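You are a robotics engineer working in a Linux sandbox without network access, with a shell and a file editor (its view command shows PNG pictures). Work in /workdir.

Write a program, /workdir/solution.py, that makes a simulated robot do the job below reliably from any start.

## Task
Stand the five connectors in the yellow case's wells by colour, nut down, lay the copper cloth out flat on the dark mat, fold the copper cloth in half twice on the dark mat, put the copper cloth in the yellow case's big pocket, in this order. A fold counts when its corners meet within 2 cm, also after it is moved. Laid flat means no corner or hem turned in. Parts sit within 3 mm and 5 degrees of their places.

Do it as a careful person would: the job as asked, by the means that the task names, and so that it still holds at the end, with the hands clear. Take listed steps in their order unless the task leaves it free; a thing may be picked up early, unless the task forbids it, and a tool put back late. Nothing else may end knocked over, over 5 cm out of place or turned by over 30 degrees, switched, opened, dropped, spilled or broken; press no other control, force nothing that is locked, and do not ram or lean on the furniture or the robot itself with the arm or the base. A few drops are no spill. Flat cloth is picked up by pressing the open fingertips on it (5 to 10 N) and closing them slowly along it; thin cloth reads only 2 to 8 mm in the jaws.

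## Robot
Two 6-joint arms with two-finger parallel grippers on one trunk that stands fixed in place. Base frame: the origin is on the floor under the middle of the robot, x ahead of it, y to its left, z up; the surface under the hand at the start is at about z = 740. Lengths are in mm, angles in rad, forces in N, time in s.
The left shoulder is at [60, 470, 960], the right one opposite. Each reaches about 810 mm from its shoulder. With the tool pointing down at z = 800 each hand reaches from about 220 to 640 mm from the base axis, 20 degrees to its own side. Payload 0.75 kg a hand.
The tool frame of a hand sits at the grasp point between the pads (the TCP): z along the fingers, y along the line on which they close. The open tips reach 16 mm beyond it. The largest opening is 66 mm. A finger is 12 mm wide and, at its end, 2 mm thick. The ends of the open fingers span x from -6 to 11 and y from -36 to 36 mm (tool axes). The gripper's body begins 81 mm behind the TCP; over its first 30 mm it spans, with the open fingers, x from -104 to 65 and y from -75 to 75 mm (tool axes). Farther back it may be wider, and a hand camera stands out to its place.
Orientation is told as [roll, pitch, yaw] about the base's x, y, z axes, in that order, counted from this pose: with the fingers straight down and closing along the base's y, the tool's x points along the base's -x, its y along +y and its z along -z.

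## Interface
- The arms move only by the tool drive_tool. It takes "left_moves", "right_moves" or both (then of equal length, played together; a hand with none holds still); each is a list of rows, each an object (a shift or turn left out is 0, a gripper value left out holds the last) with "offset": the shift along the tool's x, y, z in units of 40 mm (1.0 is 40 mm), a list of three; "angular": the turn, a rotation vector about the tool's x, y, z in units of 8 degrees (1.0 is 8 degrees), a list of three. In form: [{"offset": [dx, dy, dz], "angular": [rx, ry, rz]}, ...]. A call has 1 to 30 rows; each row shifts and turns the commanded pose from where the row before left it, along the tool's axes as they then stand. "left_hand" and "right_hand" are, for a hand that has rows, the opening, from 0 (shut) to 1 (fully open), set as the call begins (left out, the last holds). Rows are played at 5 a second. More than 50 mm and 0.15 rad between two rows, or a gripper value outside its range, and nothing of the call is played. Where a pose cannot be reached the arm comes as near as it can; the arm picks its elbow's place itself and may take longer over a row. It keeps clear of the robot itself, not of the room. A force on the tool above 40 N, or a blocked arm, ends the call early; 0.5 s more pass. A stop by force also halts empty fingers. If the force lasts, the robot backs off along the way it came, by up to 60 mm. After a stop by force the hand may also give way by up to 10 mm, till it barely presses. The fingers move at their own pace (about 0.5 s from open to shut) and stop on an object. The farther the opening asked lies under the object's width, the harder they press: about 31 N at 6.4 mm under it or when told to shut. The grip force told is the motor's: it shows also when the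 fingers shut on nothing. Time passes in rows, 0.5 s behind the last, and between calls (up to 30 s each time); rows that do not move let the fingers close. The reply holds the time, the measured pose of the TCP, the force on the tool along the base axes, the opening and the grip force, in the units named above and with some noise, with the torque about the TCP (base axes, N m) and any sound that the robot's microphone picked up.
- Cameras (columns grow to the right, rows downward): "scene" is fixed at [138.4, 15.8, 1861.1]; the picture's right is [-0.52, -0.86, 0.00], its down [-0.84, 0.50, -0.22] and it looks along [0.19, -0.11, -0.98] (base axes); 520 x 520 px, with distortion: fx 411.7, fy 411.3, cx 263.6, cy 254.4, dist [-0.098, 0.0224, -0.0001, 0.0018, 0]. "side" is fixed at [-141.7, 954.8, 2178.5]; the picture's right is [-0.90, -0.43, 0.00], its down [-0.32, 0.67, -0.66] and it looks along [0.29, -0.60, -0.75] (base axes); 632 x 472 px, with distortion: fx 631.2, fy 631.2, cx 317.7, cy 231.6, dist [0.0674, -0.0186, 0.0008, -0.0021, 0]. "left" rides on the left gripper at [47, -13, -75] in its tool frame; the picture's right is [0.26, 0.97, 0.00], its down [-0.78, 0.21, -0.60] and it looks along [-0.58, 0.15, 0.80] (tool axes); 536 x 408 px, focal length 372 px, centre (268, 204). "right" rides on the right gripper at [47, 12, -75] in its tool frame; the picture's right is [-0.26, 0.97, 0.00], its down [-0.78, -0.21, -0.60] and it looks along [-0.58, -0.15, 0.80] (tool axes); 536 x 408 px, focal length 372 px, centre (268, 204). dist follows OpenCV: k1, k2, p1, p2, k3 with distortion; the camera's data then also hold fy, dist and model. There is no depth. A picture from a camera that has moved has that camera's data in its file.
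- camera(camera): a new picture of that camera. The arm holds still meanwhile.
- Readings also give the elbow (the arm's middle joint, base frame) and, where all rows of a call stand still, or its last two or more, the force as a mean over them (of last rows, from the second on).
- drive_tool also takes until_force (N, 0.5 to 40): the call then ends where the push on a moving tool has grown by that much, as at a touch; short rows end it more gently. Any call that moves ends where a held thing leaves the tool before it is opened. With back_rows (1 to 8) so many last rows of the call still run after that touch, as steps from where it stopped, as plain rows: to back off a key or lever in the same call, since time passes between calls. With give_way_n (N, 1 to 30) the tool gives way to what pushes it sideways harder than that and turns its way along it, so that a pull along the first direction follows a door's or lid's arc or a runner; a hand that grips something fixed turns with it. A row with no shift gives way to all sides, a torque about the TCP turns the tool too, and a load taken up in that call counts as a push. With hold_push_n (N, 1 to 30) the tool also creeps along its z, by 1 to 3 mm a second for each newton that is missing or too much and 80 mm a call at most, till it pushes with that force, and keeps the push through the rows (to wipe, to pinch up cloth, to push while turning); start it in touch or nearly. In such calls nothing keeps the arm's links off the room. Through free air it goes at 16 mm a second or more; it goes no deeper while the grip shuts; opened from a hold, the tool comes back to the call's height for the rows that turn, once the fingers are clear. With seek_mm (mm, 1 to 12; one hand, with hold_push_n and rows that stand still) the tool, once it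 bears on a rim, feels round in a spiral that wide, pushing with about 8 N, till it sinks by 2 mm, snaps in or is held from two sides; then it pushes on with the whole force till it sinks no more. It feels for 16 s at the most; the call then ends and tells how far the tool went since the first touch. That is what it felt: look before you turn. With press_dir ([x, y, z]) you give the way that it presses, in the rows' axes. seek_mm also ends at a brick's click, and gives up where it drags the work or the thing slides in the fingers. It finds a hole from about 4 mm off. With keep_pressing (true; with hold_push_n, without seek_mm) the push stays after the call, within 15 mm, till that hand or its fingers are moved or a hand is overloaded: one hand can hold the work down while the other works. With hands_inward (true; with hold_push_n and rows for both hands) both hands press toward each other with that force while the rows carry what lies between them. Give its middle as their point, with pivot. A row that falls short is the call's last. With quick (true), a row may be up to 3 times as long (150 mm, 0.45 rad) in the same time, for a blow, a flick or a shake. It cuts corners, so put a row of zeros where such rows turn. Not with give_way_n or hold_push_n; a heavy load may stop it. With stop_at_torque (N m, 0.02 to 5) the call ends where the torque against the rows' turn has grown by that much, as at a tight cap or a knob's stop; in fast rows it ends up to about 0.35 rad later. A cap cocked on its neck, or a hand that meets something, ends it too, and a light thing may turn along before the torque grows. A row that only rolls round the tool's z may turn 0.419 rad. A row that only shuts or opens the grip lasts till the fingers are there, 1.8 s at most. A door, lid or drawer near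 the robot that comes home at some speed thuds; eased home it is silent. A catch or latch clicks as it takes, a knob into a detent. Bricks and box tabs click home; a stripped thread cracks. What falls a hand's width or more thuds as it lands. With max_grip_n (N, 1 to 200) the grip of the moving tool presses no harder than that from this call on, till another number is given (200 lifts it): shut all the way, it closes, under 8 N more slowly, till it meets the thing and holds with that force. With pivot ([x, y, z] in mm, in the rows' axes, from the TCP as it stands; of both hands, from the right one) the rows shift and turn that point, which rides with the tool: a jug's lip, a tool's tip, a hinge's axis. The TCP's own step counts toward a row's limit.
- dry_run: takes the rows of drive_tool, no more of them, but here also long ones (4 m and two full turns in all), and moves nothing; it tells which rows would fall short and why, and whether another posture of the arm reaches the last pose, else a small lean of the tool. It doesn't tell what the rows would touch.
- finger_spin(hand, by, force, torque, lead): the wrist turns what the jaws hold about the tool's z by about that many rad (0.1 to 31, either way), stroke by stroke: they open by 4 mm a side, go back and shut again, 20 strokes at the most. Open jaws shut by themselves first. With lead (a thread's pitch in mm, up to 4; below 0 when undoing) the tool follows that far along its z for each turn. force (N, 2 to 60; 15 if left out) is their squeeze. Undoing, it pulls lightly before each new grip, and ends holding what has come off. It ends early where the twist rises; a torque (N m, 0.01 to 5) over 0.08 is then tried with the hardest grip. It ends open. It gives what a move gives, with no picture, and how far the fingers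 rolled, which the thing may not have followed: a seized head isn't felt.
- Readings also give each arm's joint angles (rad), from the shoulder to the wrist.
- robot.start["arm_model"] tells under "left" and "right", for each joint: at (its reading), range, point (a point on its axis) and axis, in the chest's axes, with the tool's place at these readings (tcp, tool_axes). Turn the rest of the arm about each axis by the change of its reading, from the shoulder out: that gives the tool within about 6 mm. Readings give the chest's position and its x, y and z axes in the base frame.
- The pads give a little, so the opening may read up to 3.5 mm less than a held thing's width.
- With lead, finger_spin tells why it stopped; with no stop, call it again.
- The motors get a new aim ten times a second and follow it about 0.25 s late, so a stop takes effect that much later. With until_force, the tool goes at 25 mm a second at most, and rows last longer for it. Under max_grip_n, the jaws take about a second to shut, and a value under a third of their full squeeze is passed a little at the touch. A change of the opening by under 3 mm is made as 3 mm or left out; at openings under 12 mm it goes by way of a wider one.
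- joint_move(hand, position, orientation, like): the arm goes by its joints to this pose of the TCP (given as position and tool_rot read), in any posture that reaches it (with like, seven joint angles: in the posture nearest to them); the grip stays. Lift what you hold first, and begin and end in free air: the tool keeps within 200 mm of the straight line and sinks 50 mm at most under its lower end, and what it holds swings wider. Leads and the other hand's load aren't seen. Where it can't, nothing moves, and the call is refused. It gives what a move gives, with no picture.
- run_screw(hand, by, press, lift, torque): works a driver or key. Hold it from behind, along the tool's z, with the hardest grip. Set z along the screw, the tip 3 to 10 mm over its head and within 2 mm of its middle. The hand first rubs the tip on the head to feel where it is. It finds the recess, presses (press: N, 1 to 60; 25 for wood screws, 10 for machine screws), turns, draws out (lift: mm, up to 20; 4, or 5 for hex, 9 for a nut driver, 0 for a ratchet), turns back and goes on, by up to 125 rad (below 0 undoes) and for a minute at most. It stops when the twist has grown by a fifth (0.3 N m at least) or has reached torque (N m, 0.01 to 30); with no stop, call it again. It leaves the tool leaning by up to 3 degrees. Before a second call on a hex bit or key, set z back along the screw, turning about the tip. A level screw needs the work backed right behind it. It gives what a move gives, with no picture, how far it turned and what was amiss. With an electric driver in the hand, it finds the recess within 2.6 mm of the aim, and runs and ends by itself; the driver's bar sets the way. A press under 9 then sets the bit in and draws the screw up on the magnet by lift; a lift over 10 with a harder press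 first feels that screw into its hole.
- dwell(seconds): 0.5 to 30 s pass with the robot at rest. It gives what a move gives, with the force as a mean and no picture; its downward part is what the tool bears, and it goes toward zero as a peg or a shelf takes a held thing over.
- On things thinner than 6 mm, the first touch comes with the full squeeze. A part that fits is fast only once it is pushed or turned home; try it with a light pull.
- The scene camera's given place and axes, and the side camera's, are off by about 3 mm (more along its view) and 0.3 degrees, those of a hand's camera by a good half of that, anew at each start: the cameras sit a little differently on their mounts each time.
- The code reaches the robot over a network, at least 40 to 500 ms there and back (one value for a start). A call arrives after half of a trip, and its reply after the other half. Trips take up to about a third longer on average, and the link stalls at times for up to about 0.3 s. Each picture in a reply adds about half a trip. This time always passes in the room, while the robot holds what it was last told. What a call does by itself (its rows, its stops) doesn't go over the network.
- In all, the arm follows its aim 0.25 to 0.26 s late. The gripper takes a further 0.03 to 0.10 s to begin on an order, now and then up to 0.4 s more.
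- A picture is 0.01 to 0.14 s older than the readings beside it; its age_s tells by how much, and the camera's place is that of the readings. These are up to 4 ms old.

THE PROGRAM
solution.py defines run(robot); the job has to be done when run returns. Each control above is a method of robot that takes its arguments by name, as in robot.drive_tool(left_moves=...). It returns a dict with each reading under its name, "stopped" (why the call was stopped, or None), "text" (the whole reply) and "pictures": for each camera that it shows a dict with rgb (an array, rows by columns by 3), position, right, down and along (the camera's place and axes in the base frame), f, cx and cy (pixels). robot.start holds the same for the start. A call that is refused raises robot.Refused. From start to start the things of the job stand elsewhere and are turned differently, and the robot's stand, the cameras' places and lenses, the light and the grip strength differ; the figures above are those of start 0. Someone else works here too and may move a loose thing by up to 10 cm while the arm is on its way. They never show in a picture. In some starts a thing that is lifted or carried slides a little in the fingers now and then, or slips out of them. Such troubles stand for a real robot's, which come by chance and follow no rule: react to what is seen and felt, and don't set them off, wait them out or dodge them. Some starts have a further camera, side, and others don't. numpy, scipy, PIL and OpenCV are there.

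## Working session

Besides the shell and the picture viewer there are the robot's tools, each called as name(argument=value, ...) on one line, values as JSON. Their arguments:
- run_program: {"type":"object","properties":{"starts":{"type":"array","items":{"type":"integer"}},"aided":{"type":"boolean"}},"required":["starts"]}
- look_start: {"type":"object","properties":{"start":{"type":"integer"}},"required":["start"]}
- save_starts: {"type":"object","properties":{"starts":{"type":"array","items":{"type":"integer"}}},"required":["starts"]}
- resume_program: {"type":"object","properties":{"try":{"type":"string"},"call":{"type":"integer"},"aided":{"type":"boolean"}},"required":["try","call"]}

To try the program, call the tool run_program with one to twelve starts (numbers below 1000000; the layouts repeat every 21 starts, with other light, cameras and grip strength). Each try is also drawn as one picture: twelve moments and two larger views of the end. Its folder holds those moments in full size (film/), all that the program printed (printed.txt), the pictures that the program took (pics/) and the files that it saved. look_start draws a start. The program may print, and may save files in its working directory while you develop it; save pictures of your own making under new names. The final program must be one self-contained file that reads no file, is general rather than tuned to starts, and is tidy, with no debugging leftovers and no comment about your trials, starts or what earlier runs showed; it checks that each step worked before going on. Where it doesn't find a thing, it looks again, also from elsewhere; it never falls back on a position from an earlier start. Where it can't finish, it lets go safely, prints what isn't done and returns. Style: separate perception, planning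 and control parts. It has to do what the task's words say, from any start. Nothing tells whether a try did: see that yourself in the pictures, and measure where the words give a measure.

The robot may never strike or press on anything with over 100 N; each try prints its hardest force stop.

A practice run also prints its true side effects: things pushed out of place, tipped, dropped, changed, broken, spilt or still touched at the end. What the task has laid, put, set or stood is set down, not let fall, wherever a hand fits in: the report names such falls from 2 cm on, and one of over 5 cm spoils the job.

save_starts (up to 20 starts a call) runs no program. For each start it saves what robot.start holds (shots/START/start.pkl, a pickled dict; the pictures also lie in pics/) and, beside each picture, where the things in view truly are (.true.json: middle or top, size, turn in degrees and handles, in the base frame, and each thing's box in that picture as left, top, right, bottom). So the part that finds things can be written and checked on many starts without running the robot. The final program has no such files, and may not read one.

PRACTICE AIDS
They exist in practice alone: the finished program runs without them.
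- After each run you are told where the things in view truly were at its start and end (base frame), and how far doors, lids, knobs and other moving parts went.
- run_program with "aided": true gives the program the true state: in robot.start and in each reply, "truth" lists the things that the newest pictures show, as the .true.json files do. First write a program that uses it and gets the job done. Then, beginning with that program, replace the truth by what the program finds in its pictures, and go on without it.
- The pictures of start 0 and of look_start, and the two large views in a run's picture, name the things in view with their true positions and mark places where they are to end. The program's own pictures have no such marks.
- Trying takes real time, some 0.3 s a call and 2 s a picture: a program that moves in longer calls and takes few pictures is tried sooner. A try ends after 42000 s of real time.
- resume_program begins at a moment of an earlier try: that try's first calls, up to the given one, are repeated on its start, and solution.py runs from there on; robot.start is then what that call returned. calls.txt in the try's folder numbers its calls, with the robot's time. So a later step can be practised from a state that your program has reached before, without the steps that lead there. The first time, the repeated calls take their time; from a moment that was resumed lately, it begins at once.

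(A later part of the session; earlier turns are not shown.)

```bash
cd /workdir; wc -l src/*; cat src/80_cloth.py
```

```text
   274 src/10_geometry.py
   395 src/20_vision.py
   203 src/30_connectors.py
   256 src/35_cloth.py
   213 src/40_planning.py
   145 src/50_control.py
   106 src/60_survey.py
   336 src/70_seating.py
   637 src/80_cloth.py
   137 src/90_packing.py
  2702 total


# ======================================================================================
# Control: the cloth
# ======================================================================================

SIDE = {"left": 1, "right": -1}
OTHER_HAND = {"left": "right", "right": "left"}
SLOW_GRIP, FIRM_GRIP = 7.8, 25.0
SLOW_JAW_STEP = 1.65
SAME_FACE, OTHER_FACE = 1, -1


class Pinch:
    """A way to pinch up an edge: the inner finger stands on cloth of that bulk, the outer one sweeps the mat.

    depth is how far the middle between the open fingers lies inside the edge.
    """

    def __init__(self, gap, depth, push, bulk=0.0, most_tilt=0.0):
        self.gap, self.depth, self.push, self.bulk, self.most_tilt = gap, depth, push, bulk, most_tilt

    def tilt(self, gap):
        """The tilt that keeps the outer finger down at that opening."""
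        return min(np.arcsin(min(1.0, self.bulk / max(gap, 1.0))), self.most_tilt) + 1.5 * DEG

    def sweep(self, gap, outer, count):
        """Rows that keep the inner fingertip still while the fingers close. outer: the sign of the way outward."""
        def about_inner(opening):
            return frame(np.eye(3), (0, -outer * opening / 2, TIP))

        frames = [np.eye(4)]
        for k in range(1, count + 1):
            opening = max(0.0, gap - 2 * SLOW_JAW_STEP * k)
            roll = twist(np.r_[outer * (self.tilt(opening) - self.tilt(gap)), 0, 0, 0, 0, 0])
            frames.append(about_inner(gap + 6) @ roll @ np.linalg.inv(about_inner(opening)))
        return steps_through(frames)


class Underhand(Pinch):
    """A pinch in which the outer finger lies still under the cloth and the inner one comes down on it."""

    def sweep(self, gap, outer, count):
        return super().sweep(gap, -outer, count)


# Pinches that are tried one after another till one holds.
ONE_LAYER = [Pinch(38, 12, 5), Pinch(46, 16, 5), Pinch(56, 21, 6)]
FOUR_LAYERS = [Pinch(42, 4, 6, 6.5, 0.33), Pinch(60, 18, 7, 6.5, 0.33)]
# Ridge pinches: opening, push.
RIDGES = [(42, 7), (46, 8.5)]
CREASE_RIDGES = [(44, 8.5), (46, 10)]


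def in_reach(poses):
    if any(p is None for p in poses.values()):
        raise Setback("the cloth is out of reach")
    return poses


class Hold:
    """How a hand holds a tip: its yaw and lean at the pinch, the way to its outer finger, where on
    the flat cloth the fingertips are, counted from the tip, and which face is to come up."""

    SLIP = 3.5

    def __init__(self, p, gap, tip):
        self.yaw, self.lean, self.face = p[3], p[4:], SAME_FACE
        self.outer = left_of(way(p[3])) * np.sign(left_of(way(p[3])) @ tip.outward)
        self.skew = wrap(heading(self.outer) - heading(tip.outward))
        offset = moved(frame_of(p), TIP * UP)[:2] - (gap / 2 - self.SLIP) * self.outer - tip.xy
        self.depth, self.aside = -offset @ tip.outward, offset @ left_of(tip.outward)

    def place(self, tip):
        """Where the fingertips are when the held tip lies there."""
        return tip.xy - self.depth * tip.outward + self.face * self.aside * left_of(tip.outward)

    def turn(self, outward):
        """The turn of the hand after which the held tip lies that way."""
        return wrap(heading(self.face * turned(outward, self.face * self.skew)) - heading(self.outer))


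class Handling:
    """Takes, carries and lays the cloth."""

    # The fingers let go low and tilted outward: a tip that was bent upright would stay raised.
    LAY_TILT, LAY_HEIGHT = 0.6, 17.0
    CREEP = 1.0

    def __init__(self, job):
        self.job, self.rig, self.arms, self.held = job, job.rig, job.rig.arms, job.held

    def shape(self):
        return self.job.first_seen(Shape.seen_in, "cloth", [hand for hand in HANDS if hand not in self.held])

    def floor(self, hand, xy=None):
        """The height at which this hand meets what lies under the cloth."""
        z = MAT_Z if xy is None else support_z(xy, self.job.mat, self.job.case)
        return z + self.job.touch[HANDS.index(hand)]

    def holds(self, hand):
        return 0.9 < self.rig.gap(hand) < 20

    def tips(self, hand):
        return moved(self.rig.tool(hand), TIP * UP)

    def move(self, stations, **options):
        """Leads the hands through stations (hand: pose)."""
        stopped = self.rig.glide({hand: [station[hand] for station in stations] for hand in stations[0]}, **options)
        if stopped and stopped != OUT_OF_REACH:
            raise Setback(stopped)

    def carry(self, stations, **options):
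        self.move(stations, **options)
        if not all(self.holds(hand) for hand in stations[0]):
            raise Setback("the cloth has left the fingers")

    def hover(self, poses):
        """Brings the open hands to these poses from above, with an idle hand out of the way."""
        self.job.park(*(hand for hand in HANDS if hand not in poses and hand not in self.held))
        over = {hand: self.arms[hand].reaching(p[:2], 870, p[3], p[4:]) for hand, p in poses.items()}
        near = all(norm(self.rig.pose(hand)[:2] - p[:2]) < 75 for hand, p in poses.items())
        self.move([over] * (not near) + [poses], pace=25 if near else 45, gaps=dict.fromkeys(poses, FULL_GAP), rest=1)

    def look_along(self, sights, run):
        """Close-ups of places (hand: tip) along their outward ways, if the hands turn so, from run mm short of them."""
        poses = {}
        for hand, sight in sights.items():
            bearing = self.arms[hand].bearing(sight.xy)
            yaw = bearing + np.clip(wrap(heading(sight.outward) - bearing), -2.1, 2.1)
            over_case = (np.abs(unplaced(self.job.case, sight.xy)) < CASE_HALF).all()
            poses[hand] = self.arms[hand].reaching(sight.xy - run * way(yaw), 853 if over_case else 815, yaw)
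        self.move([poses], pace=45, rest=1, gaps=dict.fromkeys(poses, FULL_GAP))
        return {hand: self.rig.look(hand) for hand in sights}

    def pinch_poses(self, spots, pinch):
        return in_reach({hand: pinch_pose(self.arms[hand], tip.flat(), self.floor(hand, tip.xy) + pinch.bulk / 2,
                                          pinch.depth, pinch.tilt(pinch.gap)) for hand, tip in spots.items()})

    def locate(self, spots, poses):
        """Looks at each tip from two places over its pinch."""
        views = {hand: [] for hand in spots}
        for inward in (50, 0):
            shifts = {hand: inward * tip.outward + 14 * way(poses[hand][3]) for hand, tip in spots.items()}
            self.hover({hand: backed(poses[hand], 50) - np.r_[shift, 0, 0, 0, 0] for hand, shift in shifts.items()})
            for hand in spots:
                views[hand].append(self.rig.look(hand))
        found = {hand: tip_in_space(*views[hand], tip, self.floor(hand, tip.xy), 32) for hand, tip in spots.items()}
        if None in found.values():
            raise Setback("a corner is not where it was")
        return found

    def take(self, spots, pinches=ONE_LAYER, aimed=True):
        """Pinches a tip with each hand; if aimed, where the hand's camera shows it."""
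        spots, waiting = dict(spots), list(spots)
        for pinch in pinches:
            if aimed:
                seeking = {hand: spots[hand] for hand in waiting}
                spots.update(self.locate(seeking, self.pinch_poses(seeking, pinch)))
            poses = self.pinch_poses({hand: spots[hand] for hand in waiting}, pinch)
            self.hover({hand: backed(p, 42) for hand, p in poses.items()})
            self.rig.descend(poses, [30, 20], backed)
            for hand in waiting if aimed else []:
                seen = tip_near(self.rig.look(hand), spots[hand], self.floor(hand, spots[hand].xy), 10) or spots[hand]
                poses[hand][:2] += seen.xy - spots[hand].xy
                spots[hand] = seen
            self.touch_down(poses, pinch.gap, pinch.push)
            self.held.update({hand: Hold(self.rig.pose(hand), pinch.gap, spots[hand].flat()) for hand in waiting})
            self.shut(waiting, pinch.push, pinch)
            waiting = self.empty_handed(waiting)
            if not waiting:
                return spots
        raise Setback("the fingers get no hold on the cloth")

    def ridge_poses(self, spots, lean=0.0):
        return in_reach({hand: ridge_pose(self.arms[hand], spot, self.floor(hand, spot.xy), lean)
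                         for hand, spot in spots.items()})

    def take_ridges(self, spots, lean=0.0, ridges=RIDGES):
        """Pinches a ridge of the upper layer with each hand, with as much cloth from either side."""
        waiting = list(spots)
        for gap, push in ridges:
            poses = self.ridge_poses({hand: spots[hand] for hand in waiting}, lean)
            self.rig.descend(poses, [30, 20], backed)
            self.touch_down(poses, gap, push)
            self.held.update({hand: Hold(self.rig.pose(hand), gap, spots[hand]) for hand in waiting})
            self.shut(waiting, push)
            waiting = self.empty_handed(waiting)
            if not waiting:
                return
        raise Setback("the fingers get no hold on the cloth")

    def empty_handed(self, hands):
        """Opens and lifts those of the hands that have shut on nothing. Gives them."""
        empty = [hand for hand in hands if not self.holds(hand)]
        if empty:
            self.rig.still(empty, 1, gaps=dict.fromkeys(empty, 20))
            self.move([self.lift_off(empty, 40)])
        return empty

    def touch_down(self, poses, gap, push):
        """Presses the open fingertips down at these poses. Under the load they creep away from the shoulder."""
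        rig = self.rig
        poses = {hand: p - np.r_[self.CREEP * way(self.arms[hand].bearing(p)), 0, 0, 0, 0] for hand, p in poses.items()}
        for height in (12, 10, 9):
            rig.descend(poses, [height], gaps=dict.fromkeys(poses, gap))
            if all(norm(rig.pose(hand)[:2] - p[:2]) < 2.5 for hand, p in poses.items()):
                break
        rig.descend(poses, [3, -2])
        for _ in range(3):
            rig.still(poses, 4, hold_push_n=push)
            heights = {hand: rig.pose(hand)[2] - p[2] for hand, p in poses.items()}
            if max(heights.values()) < 6:
                break
        for hand, height in heights.items():
            self.job.touch[HANDS.index(hand)] += 0.3 * np.clip(height, -3, 3)

    def shut(self, hands, push, pinch=None):
        """Closes slowly; with the hands at rest, or moving as a pinch at an edge calls for."""
        count = int(max(self.rig.gap(hand) for hand in hands) / 2 / SLOW_JAW_STEP) + 4
        rows = dict.fromkeys(hands, [np.zeros(6)] * count)
        for hand in hands if pinch else []:
            outer = np.sign(self.rig.tool(hand)[:2, 1] @ self.held[hand].outer)
            rows[hand] = pinch.sweep(self.rig.gap(hand), outer, count)
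        shut = dict.fromkeys(hands, 0)
        self.rig.drive(rows, gaps=shut, hold_push_n=push, max_grip_n=SLOW_GRIP)
        self.rig.still(hands, 2, gaps=shut, hold_push_n=push, max_grip_n=FIRM_GRIP)

    def station(self, places, height, turns, leans=None):
        """Poses with the fingertips that high over the mat, each hand turned from its yaw at the pinch."""
        poses = {}
        for hand, xy in places.items():
            arm = self.arms[hand]
            yaw = np.clip(self.held[hand].yaw + turns[hand], arm.bearing(xy) - 2.3, arm.bearing(xy) + 2.3)
            poses[hand] = arm.reaching(xy, self.floor(hand) + height, yaw, leans[hand] if leans else (0.0, 0.0))
        return poses

    def over(self, targets, height, tilt=0.0, shift=(0.0, 0.0)):
        """Poses that have the held tips over their targets."""
        return self.station({hand: self.held[hand].place(tip) + shift for hand, tip in targets.items()}, height,
                            {hand: self.held[hand].turn(tip.outward) for hand, tip in targets.items()},
                            {hand: -tilt * tip.outward for hand, tip in targets.items()})

    def lift_off(self, hands, height=30):
        return {hand: raised(self.rig.pose(hand), height) for hand in hands}

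    def release(self, poses, gap=22):
        """Comes down to the poses, opens and draws the fingers back, so that nothing is taken along."""
        self.rig.descend(poses, [12, 5, 0])
        self.rig.still(poses, 1, gaps=dict.fromkeys(poses, gap))
        away = {hand: withdrawn(p, 40) for hand, p in poses.items()}
        self.move([away, {hand: raised(p, 30) for hand, p in away.items()}], pace=12)
        for hand in poses:
            del self.held[hand]

    def let_go(self):
        """Lowers whatever the hands still hold to the mat, and opens them."""
        holding = [hand for hand in self.held if self.holds(hand)]
        places = {hand: self.tips(hand)[:2] for hand in holding}
        if any(self.tips(hand)[2] > MAT_Z + 40 for hand in holding):
            middle = np.mean(list(places.values()), 0)
            shift = np.clip((420, self.job.mat[1] / 2) - middle, -400, 400)
            turns = dict.fromkeys(holding, 0.0)
            places = {hand: xy + shift for hand, xy in places.items()}
            height = max(self.tips(hand)[2] for hand in holding) - MAT_Z
            self.rig.glide({hand: [self.station({hand: xy}, z, turns)[hand] for z in (max(height, 130), 30)]
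                            for hand, xy in places.items()}, pace=20)
        self.rig.still(HANDS, 2, gaps=dict.fromkeys(HANDS, 40))
        self.held.clear()


class Spreading(Handling):
    """Lays the cloth out flat."""

    EDGE_HEIGHT = 40.0
    # The hands draw the cloth this far toward the robot as they lay it.
    DRAWN_ALONG = 8.0
    # A roll is this long only if its tail is a corner, and that long only if both its ends are.
    FULL_ROLL, CORNER_TO_CORNER = 365.0, 405.0
    THICKEST_TIP = 2.6

    def fetch(self, shape):
        """Takes the cloth by its upper layer, wherever it is, and lays it down anew on the left of the mat."""
        spot = shape.core()
        on_mat = support_z(spot, self.job.mat, self.job.case) <= MAT_Z
        hand = "left" if on_mat and norm(spot - self.arms["left"].shoulder[:2]) < 710 else "right"
        spots = {hand: Tip(spot, spot - self.arms[hand].shoulder[:2])}
        self.hover({hand: backed(self.ridge_poses(spots)[hand], 60)})
        self.take_ridges(spots)
        if hand == "left":
            self.draw_out(spot, self.roll_line())
            self.put_down("left")
        else:
            heap = np.array([380.0, 30.0])
            self.carry([self.lift_off([hand]), self.station({hand: spot}, 340, {hand: 0.0}),
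                        self.station({hand: heap + (0, 60)}, 340, {hand: 0.0})], pace=25)
            self.release(self.station({hand: heap}, 45, {hand: 0.0}), 40)

    def roll_line(self):
< truncated lines 312-375 >
...   corners = shape.corners()
        self.lay_by(best_edge(self.arms, zip(corners, corners[1:] + corners[:1]), shape), shape)

    def lay_by_near_edge(self, shape):
        self.lay_by(share_out(self.arms, sorted(shape.corners(), key=lambda tip: tip.xy[0])[:2])[1], shape)

    def turn_over(self, shape):
        """Lays the cloth by its far corners, which brings up what was turned under."""
        self.lay_by(share_out(self.arms, sorted(shape.corners(), key=lambda tip: tip.xy[0])[2:])[1], shape)

    def lay_by(self, corners, shape):
        spots = self.take(corners)
        for hold in self.held.values():
            hold.face = OTHER_FACE if turns_over(spots, shape) else SAME_FACE
        self.lay_by_edge()

    def lay_by_edge(self):
        """Hangs the cloth from two neighbouring corners and lays it toward the robot, its far hem dragging."""
        middle = cloth_place(self.job.mat) + (self.DRAWN_ALONG, 0)
        diagonals = {hand: np.array([-1, SIDE[hand]]) for hand in HANDS}
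        targets = {hand: Tip(middle + diagonal * CLOTH_SIDE / 2, diagonal) for hand, diagonal in diagonals.items()}

        def over(run, height, tilt=0.0):
            """Tips that are turned over are bent down, and upright fingers bend them back."""
            tilts = {hand: tilt if self.held[hand].face == SAME_FACE else 0.2 * tilt for hand in HANDS}
            return {hand: self.over(targets, height, tilts[hand], (run, 0))[hand] for hand in HANDS}

        start, first = self.lift_off(HANDS), over(200, 300)
        half_way = {hand: (start[hand] + first[hand]) / 2 for hand in HANDS}
        self.carry([start, half_way, first, over(300, 345)], pace=25, rest=2)
        self.carry([over(run, height) for run, height in ((240, 270), (150, 215), (40, 215), (10, 345))], pace=28)
        farthest = min(362, self.job.mat[0] + MAT_HALF - targets["left"].xy[0] - 18)
        self.carry([over(farthest, 340)], pace=25, rest=4)
        height = self.EDGE_HEIGHT
        steps = (farthest - 35, 285), (235, 262), (130, 190), (45, 55 + height, 0.2), (14, 17 + height, 0.45)
        self.carry([over(*step) for step in steps], pace=20)
        self.release(over(0, height, self.LAY_TILT))

    def look_at_corners(self, shape):
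        """Finds the open cloth's corners, anticlockwise from the near right; their flaw is how blunt they look.

        Seen from over the cloth, a corner that is only raised looks whole.
        """
        self.corners = near_right, far_right, far_left, near_left = frame_tips(shape.frame())
        for tips in ({"left": far_left, "right": far_right}, {"left": near_left, "right": near_right}):
            for hand, view in self.look_along(tips, 75).items():
                tips[hand].flaw = bluntness(view, tips[hand], MAT_Z + 2)
        self.job.report("corners cut off by " + ", ".join(f"{tip.flaw:.1f}" for tip in self.corners) + " mm")
        return self.corners

    def smooth(self, shape):
        """One hand holds the cloth down, while the other one flattens what is turned in or up on its side."""
        for hand, other in OTHER_HAND.items():
            dents = [dent for dent in turned_in(self.corners, NEAT_CORNERS)
                     if SIDE[hand] * (dent.xy[1] - shape.middle[1]) > 0]
            if dents:
                self.pin_down(other, shape.middle + (0, 100 * SIDE[other]))
            for dent in dents:
                self.brush(hand, dent)

    def pin_down(self, hand, xy):
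        """Presses the cloth to the mat there with one hand, while the other one makes room."""
        other = OTHER_HAND[hand]
        pin = self.arms[hand].reaching(xy, self.floor(hand), self.arms[hand].bearing(xy))
        aside = (xy[0] - 60, xy[1] + 260 * SIDE[other])
        waiting = self.arms[other].reaching(aside, self.floor(other) + 70, self.arms[other].bearing(aside))
        lifted = {hand: self.lift_off([hand], 45 * (self.tips(hand)[2] < 850))[hand] for hand in HANDS}
        self.move([lifted, {hand: raised(pin, 50), other: waiting}], pace=40, gaps={hand: 8, other: 0})
        self.rig.descend({hand: pin}, [25, 10, 0])
        self.rig.still([hand], 4, hold_push_n=8, keep_pressing=True)

    def brush(self, hand, dent):
        """Passes outward just above the cloth, which turns a flap back, and presses the flap down."""
        arm = self.arms[hand]
        yaw = arm.bearing(dent.xy) + wrap(heading(dent.outward) - arm.bearing(dent.xy), np.pi / 2)

        def over(run, height):
            return {hand: arm.reaching(dent.xy + run * dent.outward, self.floor(hand) + height, yaw)}

        runs = np.linspace(-dent.flaw - 24, dent.flaw - 3, 4)
        self.move([over(runs[0] - 14, 45)], pace=35)
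        self.rig.descend(over(runs[0] - 7, 0), [25, 12])
        for run in runs:
            self.rig.settle(over(run, 4))
        self.rig.settle(over(runs[-1], -1))
        self.rig.still([hand], 4, hold_push_n=3)
        self.move([self.lift_off([hand], 45)], pace=25)


class Folding(Handling):
    """Folds the flat cloth twice and puts it into the pocket.

    For a fold the hands lift the cloth by the line of the crease, so that its halves hang
    side by side, and lay them down together.
    """

    # The ways down: how far the hands are short of their landing, their height, the share of their tilt.
    # The doubled cloth hangs splayed, and its leading half must be dragged back before it bears.
    FIRST_DRAPE = [(202, 164, 0.0), (182, 140, 0.0), (130, 112, 0.0), (65, 70, 0.3), (15, 30, 0.8), (0, 12, 1.0)]
    SECOND_DRAPE = [(250, 170, 0.0), (205, 152, 0.0), (160, 134, 0.0), (110, 102, 0.0), (60, 66, 0.3), (15, 30, 0.8),
                    (0, 12, 1.0)]
    # On a bared hem the fingers stand with their outer edges; later they lean on to make room for the far hand.
    ON_EDGE = 0.42
    LEANING_BACK = np.array([0.74, 0.0])
    PEEL = 23.0
    FOLD_TILT, FOLD_RUN = 0.62, 6.5

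    def find_hems(self, hems, lean=0.0, pinch=None):
        """The hems as the hands' cameras show them from over their pinches."""
        poses = self.pinch_poses(hems, pinch) if pinch else self.ridge_poses(hems, lean)
        self.hover({hand: backed(p, 42) for hand, p in poses.items()})
        found = {hand: hem_near(self.rig.look(hand), hem, self.floor(hand)) for hand, hem in hems.items()}
        if None in found.values():
            raise Setback("a hem is not where it was")
        return found

    def peel(self, hem):
        """Slides the upper layer back from the open hem, for a pinch takes one layer only."""
        start, finish = (self.ridge_poses({"left": hem.inside(depth)}, self.ON_EDGE) for depth in (9, 9 + self.PEEL))
        self.rig.descend(start, [30, 20], backed)
        self.touch_down(start, 42, 5)
        self.rig.slide("left", start["left"], finish["left"], 5)
        self.move([self.lift_off(["left"], 30)], pace=30)

    def take_lower_layer(self, hem):
        """The left hand takes the lower layer at the open hem, on which the upper one then rides, and leans back."""
        def station(xy, height):
            return self.station({"left": xy}, height, {"left": 0.0}, {"left": self.held["left"].lean})

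        self.peel(self.find_hems({"left": hem}, self.ON_EDGE)["left"])
        for _ in range(3):
            hem = self.find_hems({"left": hem}, self.ON_EDGE)["left"]
            self.take_ridges({"left": hem.inside(5.5)}, self.ON_EDGE)
            xy = self.tips("left")[:2]
            self.held["left"].lean = self.LEANING_BACK
            self.carry([station(xy, 24)], pace=12)
            self.rig.settle(station(xy, 27))
            if not lies_at(self.rig.look("left"), hem, self.floor("left")):
                return
            self.release(station(xy - 12 * hem.outward, 8), 42)
        raise Setback("the fingers get no hold on the lower layer")

    def drape(self, ends, trailing, steps, tilts, aside=0.0):
        """Lifts the cloth and lays it so that it trails behind the hands, which come in from aside."""
        turns = dict.fromkeys(ends, 0.0)

        def station(places, height, share):
            leans = {hand: self.held[hand].lean + share * np.array(tilts[hand]) for hand in ends}
            return self.station(places, height, turns, leans)

        def over(run, height, share):
            shift = run * trailing + aside * np.clip((run - 130) / 100, 0, 1) * left_of(trailing)
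            return station({hand: xy + shift for hand, xy in ends.items()}, height, share)

        hanging, *sinking, landed = (over(*step) for step in steps)
        lifted = station({hand: self.tips(hand)[:2] for hand in ends}, 178, 0.0)
        self.carry([self.lift_off(ends, 25), lifted, hanging], pace=16, rest=3)
        self.carry(sinking, pace=16)
        self.release(landed)

    def halve(self, shape):
        """The first fold: its crease comes to lie across the mat, away from the robot."""
        right, _, left, _ = side_middles(shape.frame())
        hems = self.find_hems({"left": left, "right": right})
        self.take_ridges({hand: hem.inside(10) for hand, hem in hems.items()})
        half = norm(self.tips("left") - self.tips("right")) / 2 + 1
        ends = {hand: strip_place(self.job.mat) + (0, SIDE[hand] * half) for hand in HANDS}
        self.drape(ends, way(np.pi), self.FIRST_DRAPE, dict.fromkeys(HANDS, (-0.3, 0)))

    def quarter(self, shape):
        """The second fold: its crease comes to lie toward the case."""
        _, far, _, near = side_middles(shape.frame())
        self.take_lower_layer(near)
        far = self.find_hems({"right": far})["right"]
        self.take_ridges({"right": far.inside(13)}, ridges=CREASE_RIDGES)
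        span = norm(self.tips("left") - self.tips("right")) + 1
        end = packet_place(self.job.case)
        for hold in self.held.values():
            hold.lean = hold.lean + (0, 0.3)
        ends, tilts = {"left": end, "right": end + (span, 0)}, {"left": (-0.3, 0), "right": (0, 0)}
        self.drape(ends, way(np.pi / 2), self.SECOND_DRAPE, tilts, end[0] - 320)

    def take_fold(self, fold, run, tilt):
        """Slides the outer finger under the fold and brings the inner one down on it, which pleats no layer."""
        pinch = Underhand(36, 0, 3)

        def under(depth):
            z = self.floor("right", fold.xy) + pinch.gap / 2 * np.sin(tilt)
            middle = depth + pinch.gap / 2 * np.cos(tilt)
            return in_reach({"right": pinch_pose(self.arms["right"], fold, z, middle, tilt)})

        start, finish = under(-11), under(run)
        self.rig.descend(start, [32, 20], gaps={"right": pinch.gap})
        self.touch_down(start, pinch.gap, pinch.push)
        self.rig.slide("right", start["right"], finish["right"], pinch.push)
        self.held["right"] = Hold(self.rig.pose("right"), pinch.gap, fold)
        self.shut(["right"], pinch.push, pinch)
        return not self.empty_handed(["right"])

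    def take_packet(self, shape, forward):
        """Takes the packet by the middle of its last fold, where no layer can be missed.

        Gives a function for the poses in which that fold faces forward.
        """
        def station(xy, height, tilt=0.45):
            return self.station({"right": xy}, height, {"right": self.held["right"].turn(forward)},
                                {"right": -tilt * forward})

        fold = side_middles(shape.frame())[0]
        for run in (self.FOLD_RUN, self.FOLD_RUN + 10):
            fold = self.find_hems({"right": fold}, pinch=FOUR_LAYERS[0])["right"]
            if self.take_fold(fold, run, self.FOLD_TILT):
                return station
        self.take(self.find_hems({"right": fold}, pinch=FOUR_LAYERS[0]), FOUR_LAYERS, aimed=False)
        return station

    def look_at_stack(self, shape):
        """Gives how far apart the packet's free corners lie."""
        corner = frame_tips(shape.frame())[3]
        z = support_z(shape.middle, self.job.mat, self.job.case)
        hand = "left" if z == MAT_Z else "right"
        view = self.look_along({hand: Tip(corner.xy, -corner.outward)}, 45)[hand]
        self.stack = Stack(view, corner, z)
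        self.job.report(f"corners {self.stack.spread:.1f} mm apart, the top one off by {-self.stack.offset.round()}")
        return self.stack.spread

    def look_at_strip(self, shape):
        """Gives how far apart the corners lie after the first fold."""
        near_right, _, _, near_left = frame_tips(shape.frame())
        corners = {"left": near_left, "right": near_right}
        views = self.look_along({hand: Tip(tip.xy, -tip.outward) for hand, tip in corners.items()}, 45)
        left, right = (Stack(views[hand], corners[hand], MAT_Z).spread for hand in HANDS)
        self.job.report(f"corners {left:.1f} and {right:.1f} mm apart")
        return max(left, right)

    def draw_top(self, shape):
        """Draws the packet's top corner, and the upper half with it, over the corners that show under it."""
        arm, stack = self.arms["left"], self.stack
        xy = stack.top - 32 * frame_tips(shape.frame())[3].outward
        start = arm.reaching(xy, self.floor("left") + 6, arm.bearing(xy))
        self.hover({"left": raised(start, 45)})
        self.rig.descend({"left": start}, [30, 20], gaps={"left": 8})
        self.touch_down({"left": start}, 8, 3)
        start[:2] = self.rig.pose("left")[:2]
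        self.rig.slide("left", start, start + np.r_[top_shift(stack), 0, 0, 0, 0], 3)
        self.move([self.lift_off(["left"], 12), self.lift_off(["left"], 45)], pace=15)

    def square_up(self, shape):
        """Tows the packet over the mat with its fold raised, so that its layers pull straight."""
        self.job.park("left")
        entry = pocket_entry(self.job.case)
        station = self.take_packet(shape, entry.outward)
        start = self.tips("right")[:2]
        end = start + np.clip((entry.inside(88).xy - start) * (0.3, 1), -150, 40)
        path = [station(start + share * (end - start), height) for share, height in ((0.3, 68), (0.65, 72))]
        self.carry([self.lift_off(["right"], 25), *path, station(end - 14 * entry.outward, 32)], pace=12)
        self.release(station(end, 14), 30)

    def stow(self, shape):
        """Tows the packet into the pocket."""
        self.job.find_landmarks()
        entry = pocket_entry(self.job.case)
        inward = entry.outward
        station = self.take_packet(shape, inward)
        start = self.tips("right")[:2]

        def beyond_wall(run, height, tilt=0.45):
            return station(entry.xy + run * inward + 10 * np.clip(1 - run / 150, 0, 1) * left_of(inward), height, tilt)

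        way_left = (entry.xy - start) @ inward
        run_up = [station(start + 0.4 * (entry.xy - start), 45)] * int(way_left > 60)
        steps = (-20, 72), (40, 70), (100, 55)
        over_wall = [beyond_wall(run, height) for run, height in steps if run > 15 - way_left]
        self.carry([self.lift_off(["right"], 25), *run_up, *over_wall, beyond_wall(172, 28, 0.3)], pace=12)
        self.release(beyond_wall(182, 16, 0.3), 30)
```

```bash
cd /workdir; sed -n 240,330p src/80_cloth.py; cat src/90_packing.py
```

```text
        return self.station({hand: self.held[hand].place(tip) + shift for hand, tip in targets.items()}, height,
                            {hand: self.held[hand].turn(tip.outward) for hand, tip in targets.items()},
                            {hand: -tilt * tip.outward for hand, tip in targets.items()})

    def lift_off(self, hands, height=30):
        return {hand: raised(self.rig.pose(hand), height) for hand in hands}

    def release(self, poses, gap=22):
        """Comes down to the poses, opens and draws the fingers back, so that nothing is taken along."""
        self.rig.descend(poses, [12, 5, 0])
        self.rig.still(poses, 1, gaps=dict.fromkeys(poses, gap))
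        away = {hand: withdrawn(p, 40) for hand, p in poses.items()}
        self.move([away, {hand: raised(p, 30) for hand, p in away.items()}], pace=12)
        for hand in poses:
            del self.held[hand]

    def let_go(self):
        """Lowers whatever the hands still hold to the mat, and opens them."""
        holding = [hand for hand in self.held if self.holds(hand)]
        places = {hand: self.tips(hand)[:2] for hand in holding}
        if any(self.tips(hand)[2] > MAT_Z + 40 for hand in holding):
            middle = np.mean(list(places.values()), 0)
            shift = np.clip((420, self.job.mat[1] / 2) - middle, -400, 400)
            turns = dict.fromkeys(holding, 0.0)
            places = {hand: xy + shift for hand, xy in places.items()}
            height = max(self.tips(hand)[2] for hand in holding) - MAT_Z
            self.rig.glide({hand: [self.station({hand: xy}, z, turns)[hand] for z in (max(height, 130), 30)]
                            for hand, xy in places.items()}, pace=20)
        self.rig.still(HANDS, 2, gaps=dict.fromkeys(HANDS, 40))
        self.held.clear()


class Spreading(Handling):
    """Lays the cloth out flat."""

    EDGE_HEIGHT = 40.0
    # The hands draw the cloth this far toward the robot as they lay it.
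    DRAWN_ALONG = 8.0
    # A roll is this long only if its tail is a corner, and that long only if both its ends are.
    FULL_ROLL, CORNER_TO_CORNER = 365.0, 405.0
    THICKEST_TIP = 2.6

    def fetch(self, shape):
        """Takes the cloth by its upper layer, wherever it is, and lays it down anew on the left of the mat."""
        spot = shape.core()
        on_mat = support_z(spot, self.job.mat, self.job.case) <= MAT_Z
        hand = "left" if on_mat and norm(spot - self.arms["left"].shoulder[:2]) < 710 else "right"
        spots = {hand: Tip(spot, spot - self.arms[hand].shoulder[:2])}
        self.hover({hand: backed(self.ridge_poses(spots)[hand], 60)})
        self.take_ridges(spots)
        if hand == "left":
            self.draw_out(spot, self.roll_line())
            self.put_down("left")
        else:
            heap = np.array([380.0, 30.0])
            self.carry([self.lift_off([hand]), self.station({hand: spot}, 340, {hand: 0.0}),
                        self.station({hand: heap + (0, 60)}, 340, {hand: 0.0})], pace=25)
            self.release(self.station({hand: heap}, 45, {hand: 0.0}), 40)

    def roll_line(self):
        return max(340, self.job.mat[0] - 108)

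    def put_down(self, hand):
        self.release({hand: raised(self.rig.pose(hand), MAT_Z + self.LAY_HEIGHT - self.tips(hand)[2])})

    def open_out(self, shape):
        """From a heap by way of a roll and a triangle, which show the corners one after the other."""
        tip, x = best_tip(self.arms["left"], shape), self.roll_line()
        for tries_left in (2, 1, 0):
            if not self.held:
                self.take({"left": tip})
            self.draw_out(shape.middle, x)
            shape = self.shape()
            tip = shape.farthest((0.0, -1.0))
            length = norm(tip.xy - self.tips("left")[:2])
            if hangs_over(shape, self.job.mat):
                x += 45
                continue
            if length > self.FULL_ROLL or not tries_left:
                break
            self.put_down("left")
        self.take({"right": tip})
        free = "right" if length > self.CORNER_TO_CORNER and self.rig.gap("left") < self.THICKEST_TIP else "left"
        corner = self.lay_triangle(free)
        neighbours = [tip for tip in self.shape().tips()
                      if -55 < norm(tip.xy - corner.xy) - CLOTH_SIDE < 35 and tip.xy[0] < corner.xy[0] - 120]
        if not neighbours:
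            raise Setback("no second corner shows")
        self.take({free: neighbours[0]})
        self.lay_by_edge()



# ======================================================================================
# The order of the steps
# ======================================================================================

class Packing:
    """Looks at the cloth and takes the step that its state calls for, till it lies folded in the pocket."""

    MOST_STEPS = 400
    # After this many seconds the cloth is not spread anew, but packed as it has come out.
    PATIENCE = 6000.0
    FOLD_SLACK = 13.0
    # How far apart the corners may look after the first fold, and after the second: at first and in the end.
    STRIP_SPREAD, PACKET_SPREADS = 15.0, (13.0, 16.5)
    # Between these spreads the top corner is worth drawing over the others.
    DRAWN_FROM, DRAWN_UP_TO = 12.0, 38.0

    def __init__(self, job):
        self.job, self.spreading, self.folding = job, Spreading(job), Folding(job)
        self.history, self.faults = [], set()

    def last(self, *steps):
        return bool(self.history) and self.history[-1] in steps

    def repeats(self, step):
        """How many times running that step has just been taken."""
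        return len(list(itertools.takewhile(lambda taken: taken == step, reversed(self.history))))

    def late(self):
        return self.job.clock() > self.PATIENCE

    def accepts(self, good, fault):
        """Whether to go on from a result: if it is good, or if it is too late for another."""
        self.faults.discard(fault)
        if not good and self.late():
            self.faults.add(fault)
        return good or self.late()

    def meets(self, spread):
        """Whether the packet's corners look close enough; with a margin while there is time for another try."""
        return spread < np.interp(self.job.clock() / self.PATIENCE, (0.4, 0.9), self.PACKET_SPREADS)

    def in_pocket(self, shape):
        return self.last(self.folding.stow) and beyond_pocket(shape, self.job.case) < 6

    def packed(self, shape):
        return self.in_pocket(shape) and self.accepts(self.meets(self.folding.look_at_stack(shape)),
                                                      "the corners of the second fold do not meet")

    def step_for_packet(self, shape):
        folding, half = self.folding, CLOTH_SIDE / 2
        if self.last(folding.quarter):
            return folding.square_up
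        if self.last(folding.stow):
            return None if self.in_pocket(shape) else folding.stow
        spread = folding.look_at_stack(shape)
        if self.last(folding.square_up) and self.DRAWN_FROM < spread < self.DRAWN_UP_TO:
            if norm(top_shift(folding.stack)) > 5:
                return folding.draw_top
        good = self.meets(spread - 2) and measures(shape, half, half, self.FOLD_SLACK)
        return folding.stow if self.accepts(good, "the corners of the second fold do not meet") else None

    def step_for_strip(self, shape):
        good = self.folding.look_at_strip(shape) < self.STRIP_SPREAD
        return self.folding.quarter if self.accepts(good, "the corners of the first fold do not meet") else None

    def step_for_square(self, shape):
        spreading = self.spreading
        corners = spreading.look_at_corners(shape)
        if turned_in(corners, NEAT_CORNERS) and not self.last(spreading.smooth):
            return spreading.smooth
        bent = turned_in(corners, FLAT_CORNERS)
        if self.accepts(not bent, "a corner of the cloth was turned in"):
            return self.folding.halve
        face_up = spreading.turn_over in self.history[-2:] and all(dent.outward[0] < 0 for dent in bent)
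        return spreading.lay_by_near_edge if face_up else spreading.turn_over

    def step_onward(self, shape):
        """The step that goes on from cloth of that shape; None if it has to be spread anew."""
        folding, half = self.folding, CLOTH_SIDE / 2
        if self.last(folding.quarter, folding.square_up, folding.draw_top, folding.stow):
            if measures(shape, half, half, 40):
                return self.step_for_packet(shape)
        if self.last(folding.halve, folding.quarter) and measures(shape, half, CLOTH_SIDE, self.FOLD_SLACK):
            return self.step_for_strip(shape)
        if is_square(shape) and lies_ready(shape, self.job.mat):
            return self.step_for_square(shape)
        return None

    def step_anew(self, shape):
        """The step that spreads cloth of that shape anew."""
        spreading, folding = self.spreading, self.folding
        if shape.share > 0.68:
            return spreading.lay_again
        folded = self.last(folding.halve, folding.quarter, folding.square_up, folding.draw_top, folding.stow)
        stuck = folded or self.repeats(spreading.open_out) > 1 or not best_tip(self.job.rig.arms["left"], shape)
        return spreading.fetch if stuck else spreading.open_out

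    def run(self):
        """Gives what is amiss with the cloth in the end."""
        for _ in range(self.MOST_STEPS):
            shape = self.spreading.shape()
            try:
                if self.packed(shape):
                    return sorted(self.faults)
                step = self.step_onward(shape)
                if step is None or self.repeats(step) > 2:
                    if self.late():
                        break
                    step = self.step_anew(shape)
                self.job.report(f"{step.__name__}: the cloth covers {shape.share:.0%} of its size")
                self.history.append(step)
                step(shape)
            except Setback as trouble:
                self.job.report(trouble)
                self.spreading.let_go()
        return ["the cloth does not lie folded twice in the pocket"]


def do_job(job):
    """Gives what is not done."""
    job.survey()
    undone = [f"the {name} connector is not in its well" for name in Seating(job).run()]
    job.find_landmarks()
    return undone + Packing(job).run()


def run(robot):
    job = Job(robot)
    try:
        undone = do_job(job)
    except Setback as trouble:
        undone = [f"the job was broken off: {trouble}"]
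        job.rig.still(HANDS, 2, gaps=dict.fromkeys(HANDS, FULL_GAP))
    job.park(*HANDS)
    job.report("not done: " + "; ".join(undone) if undone else "done")
```

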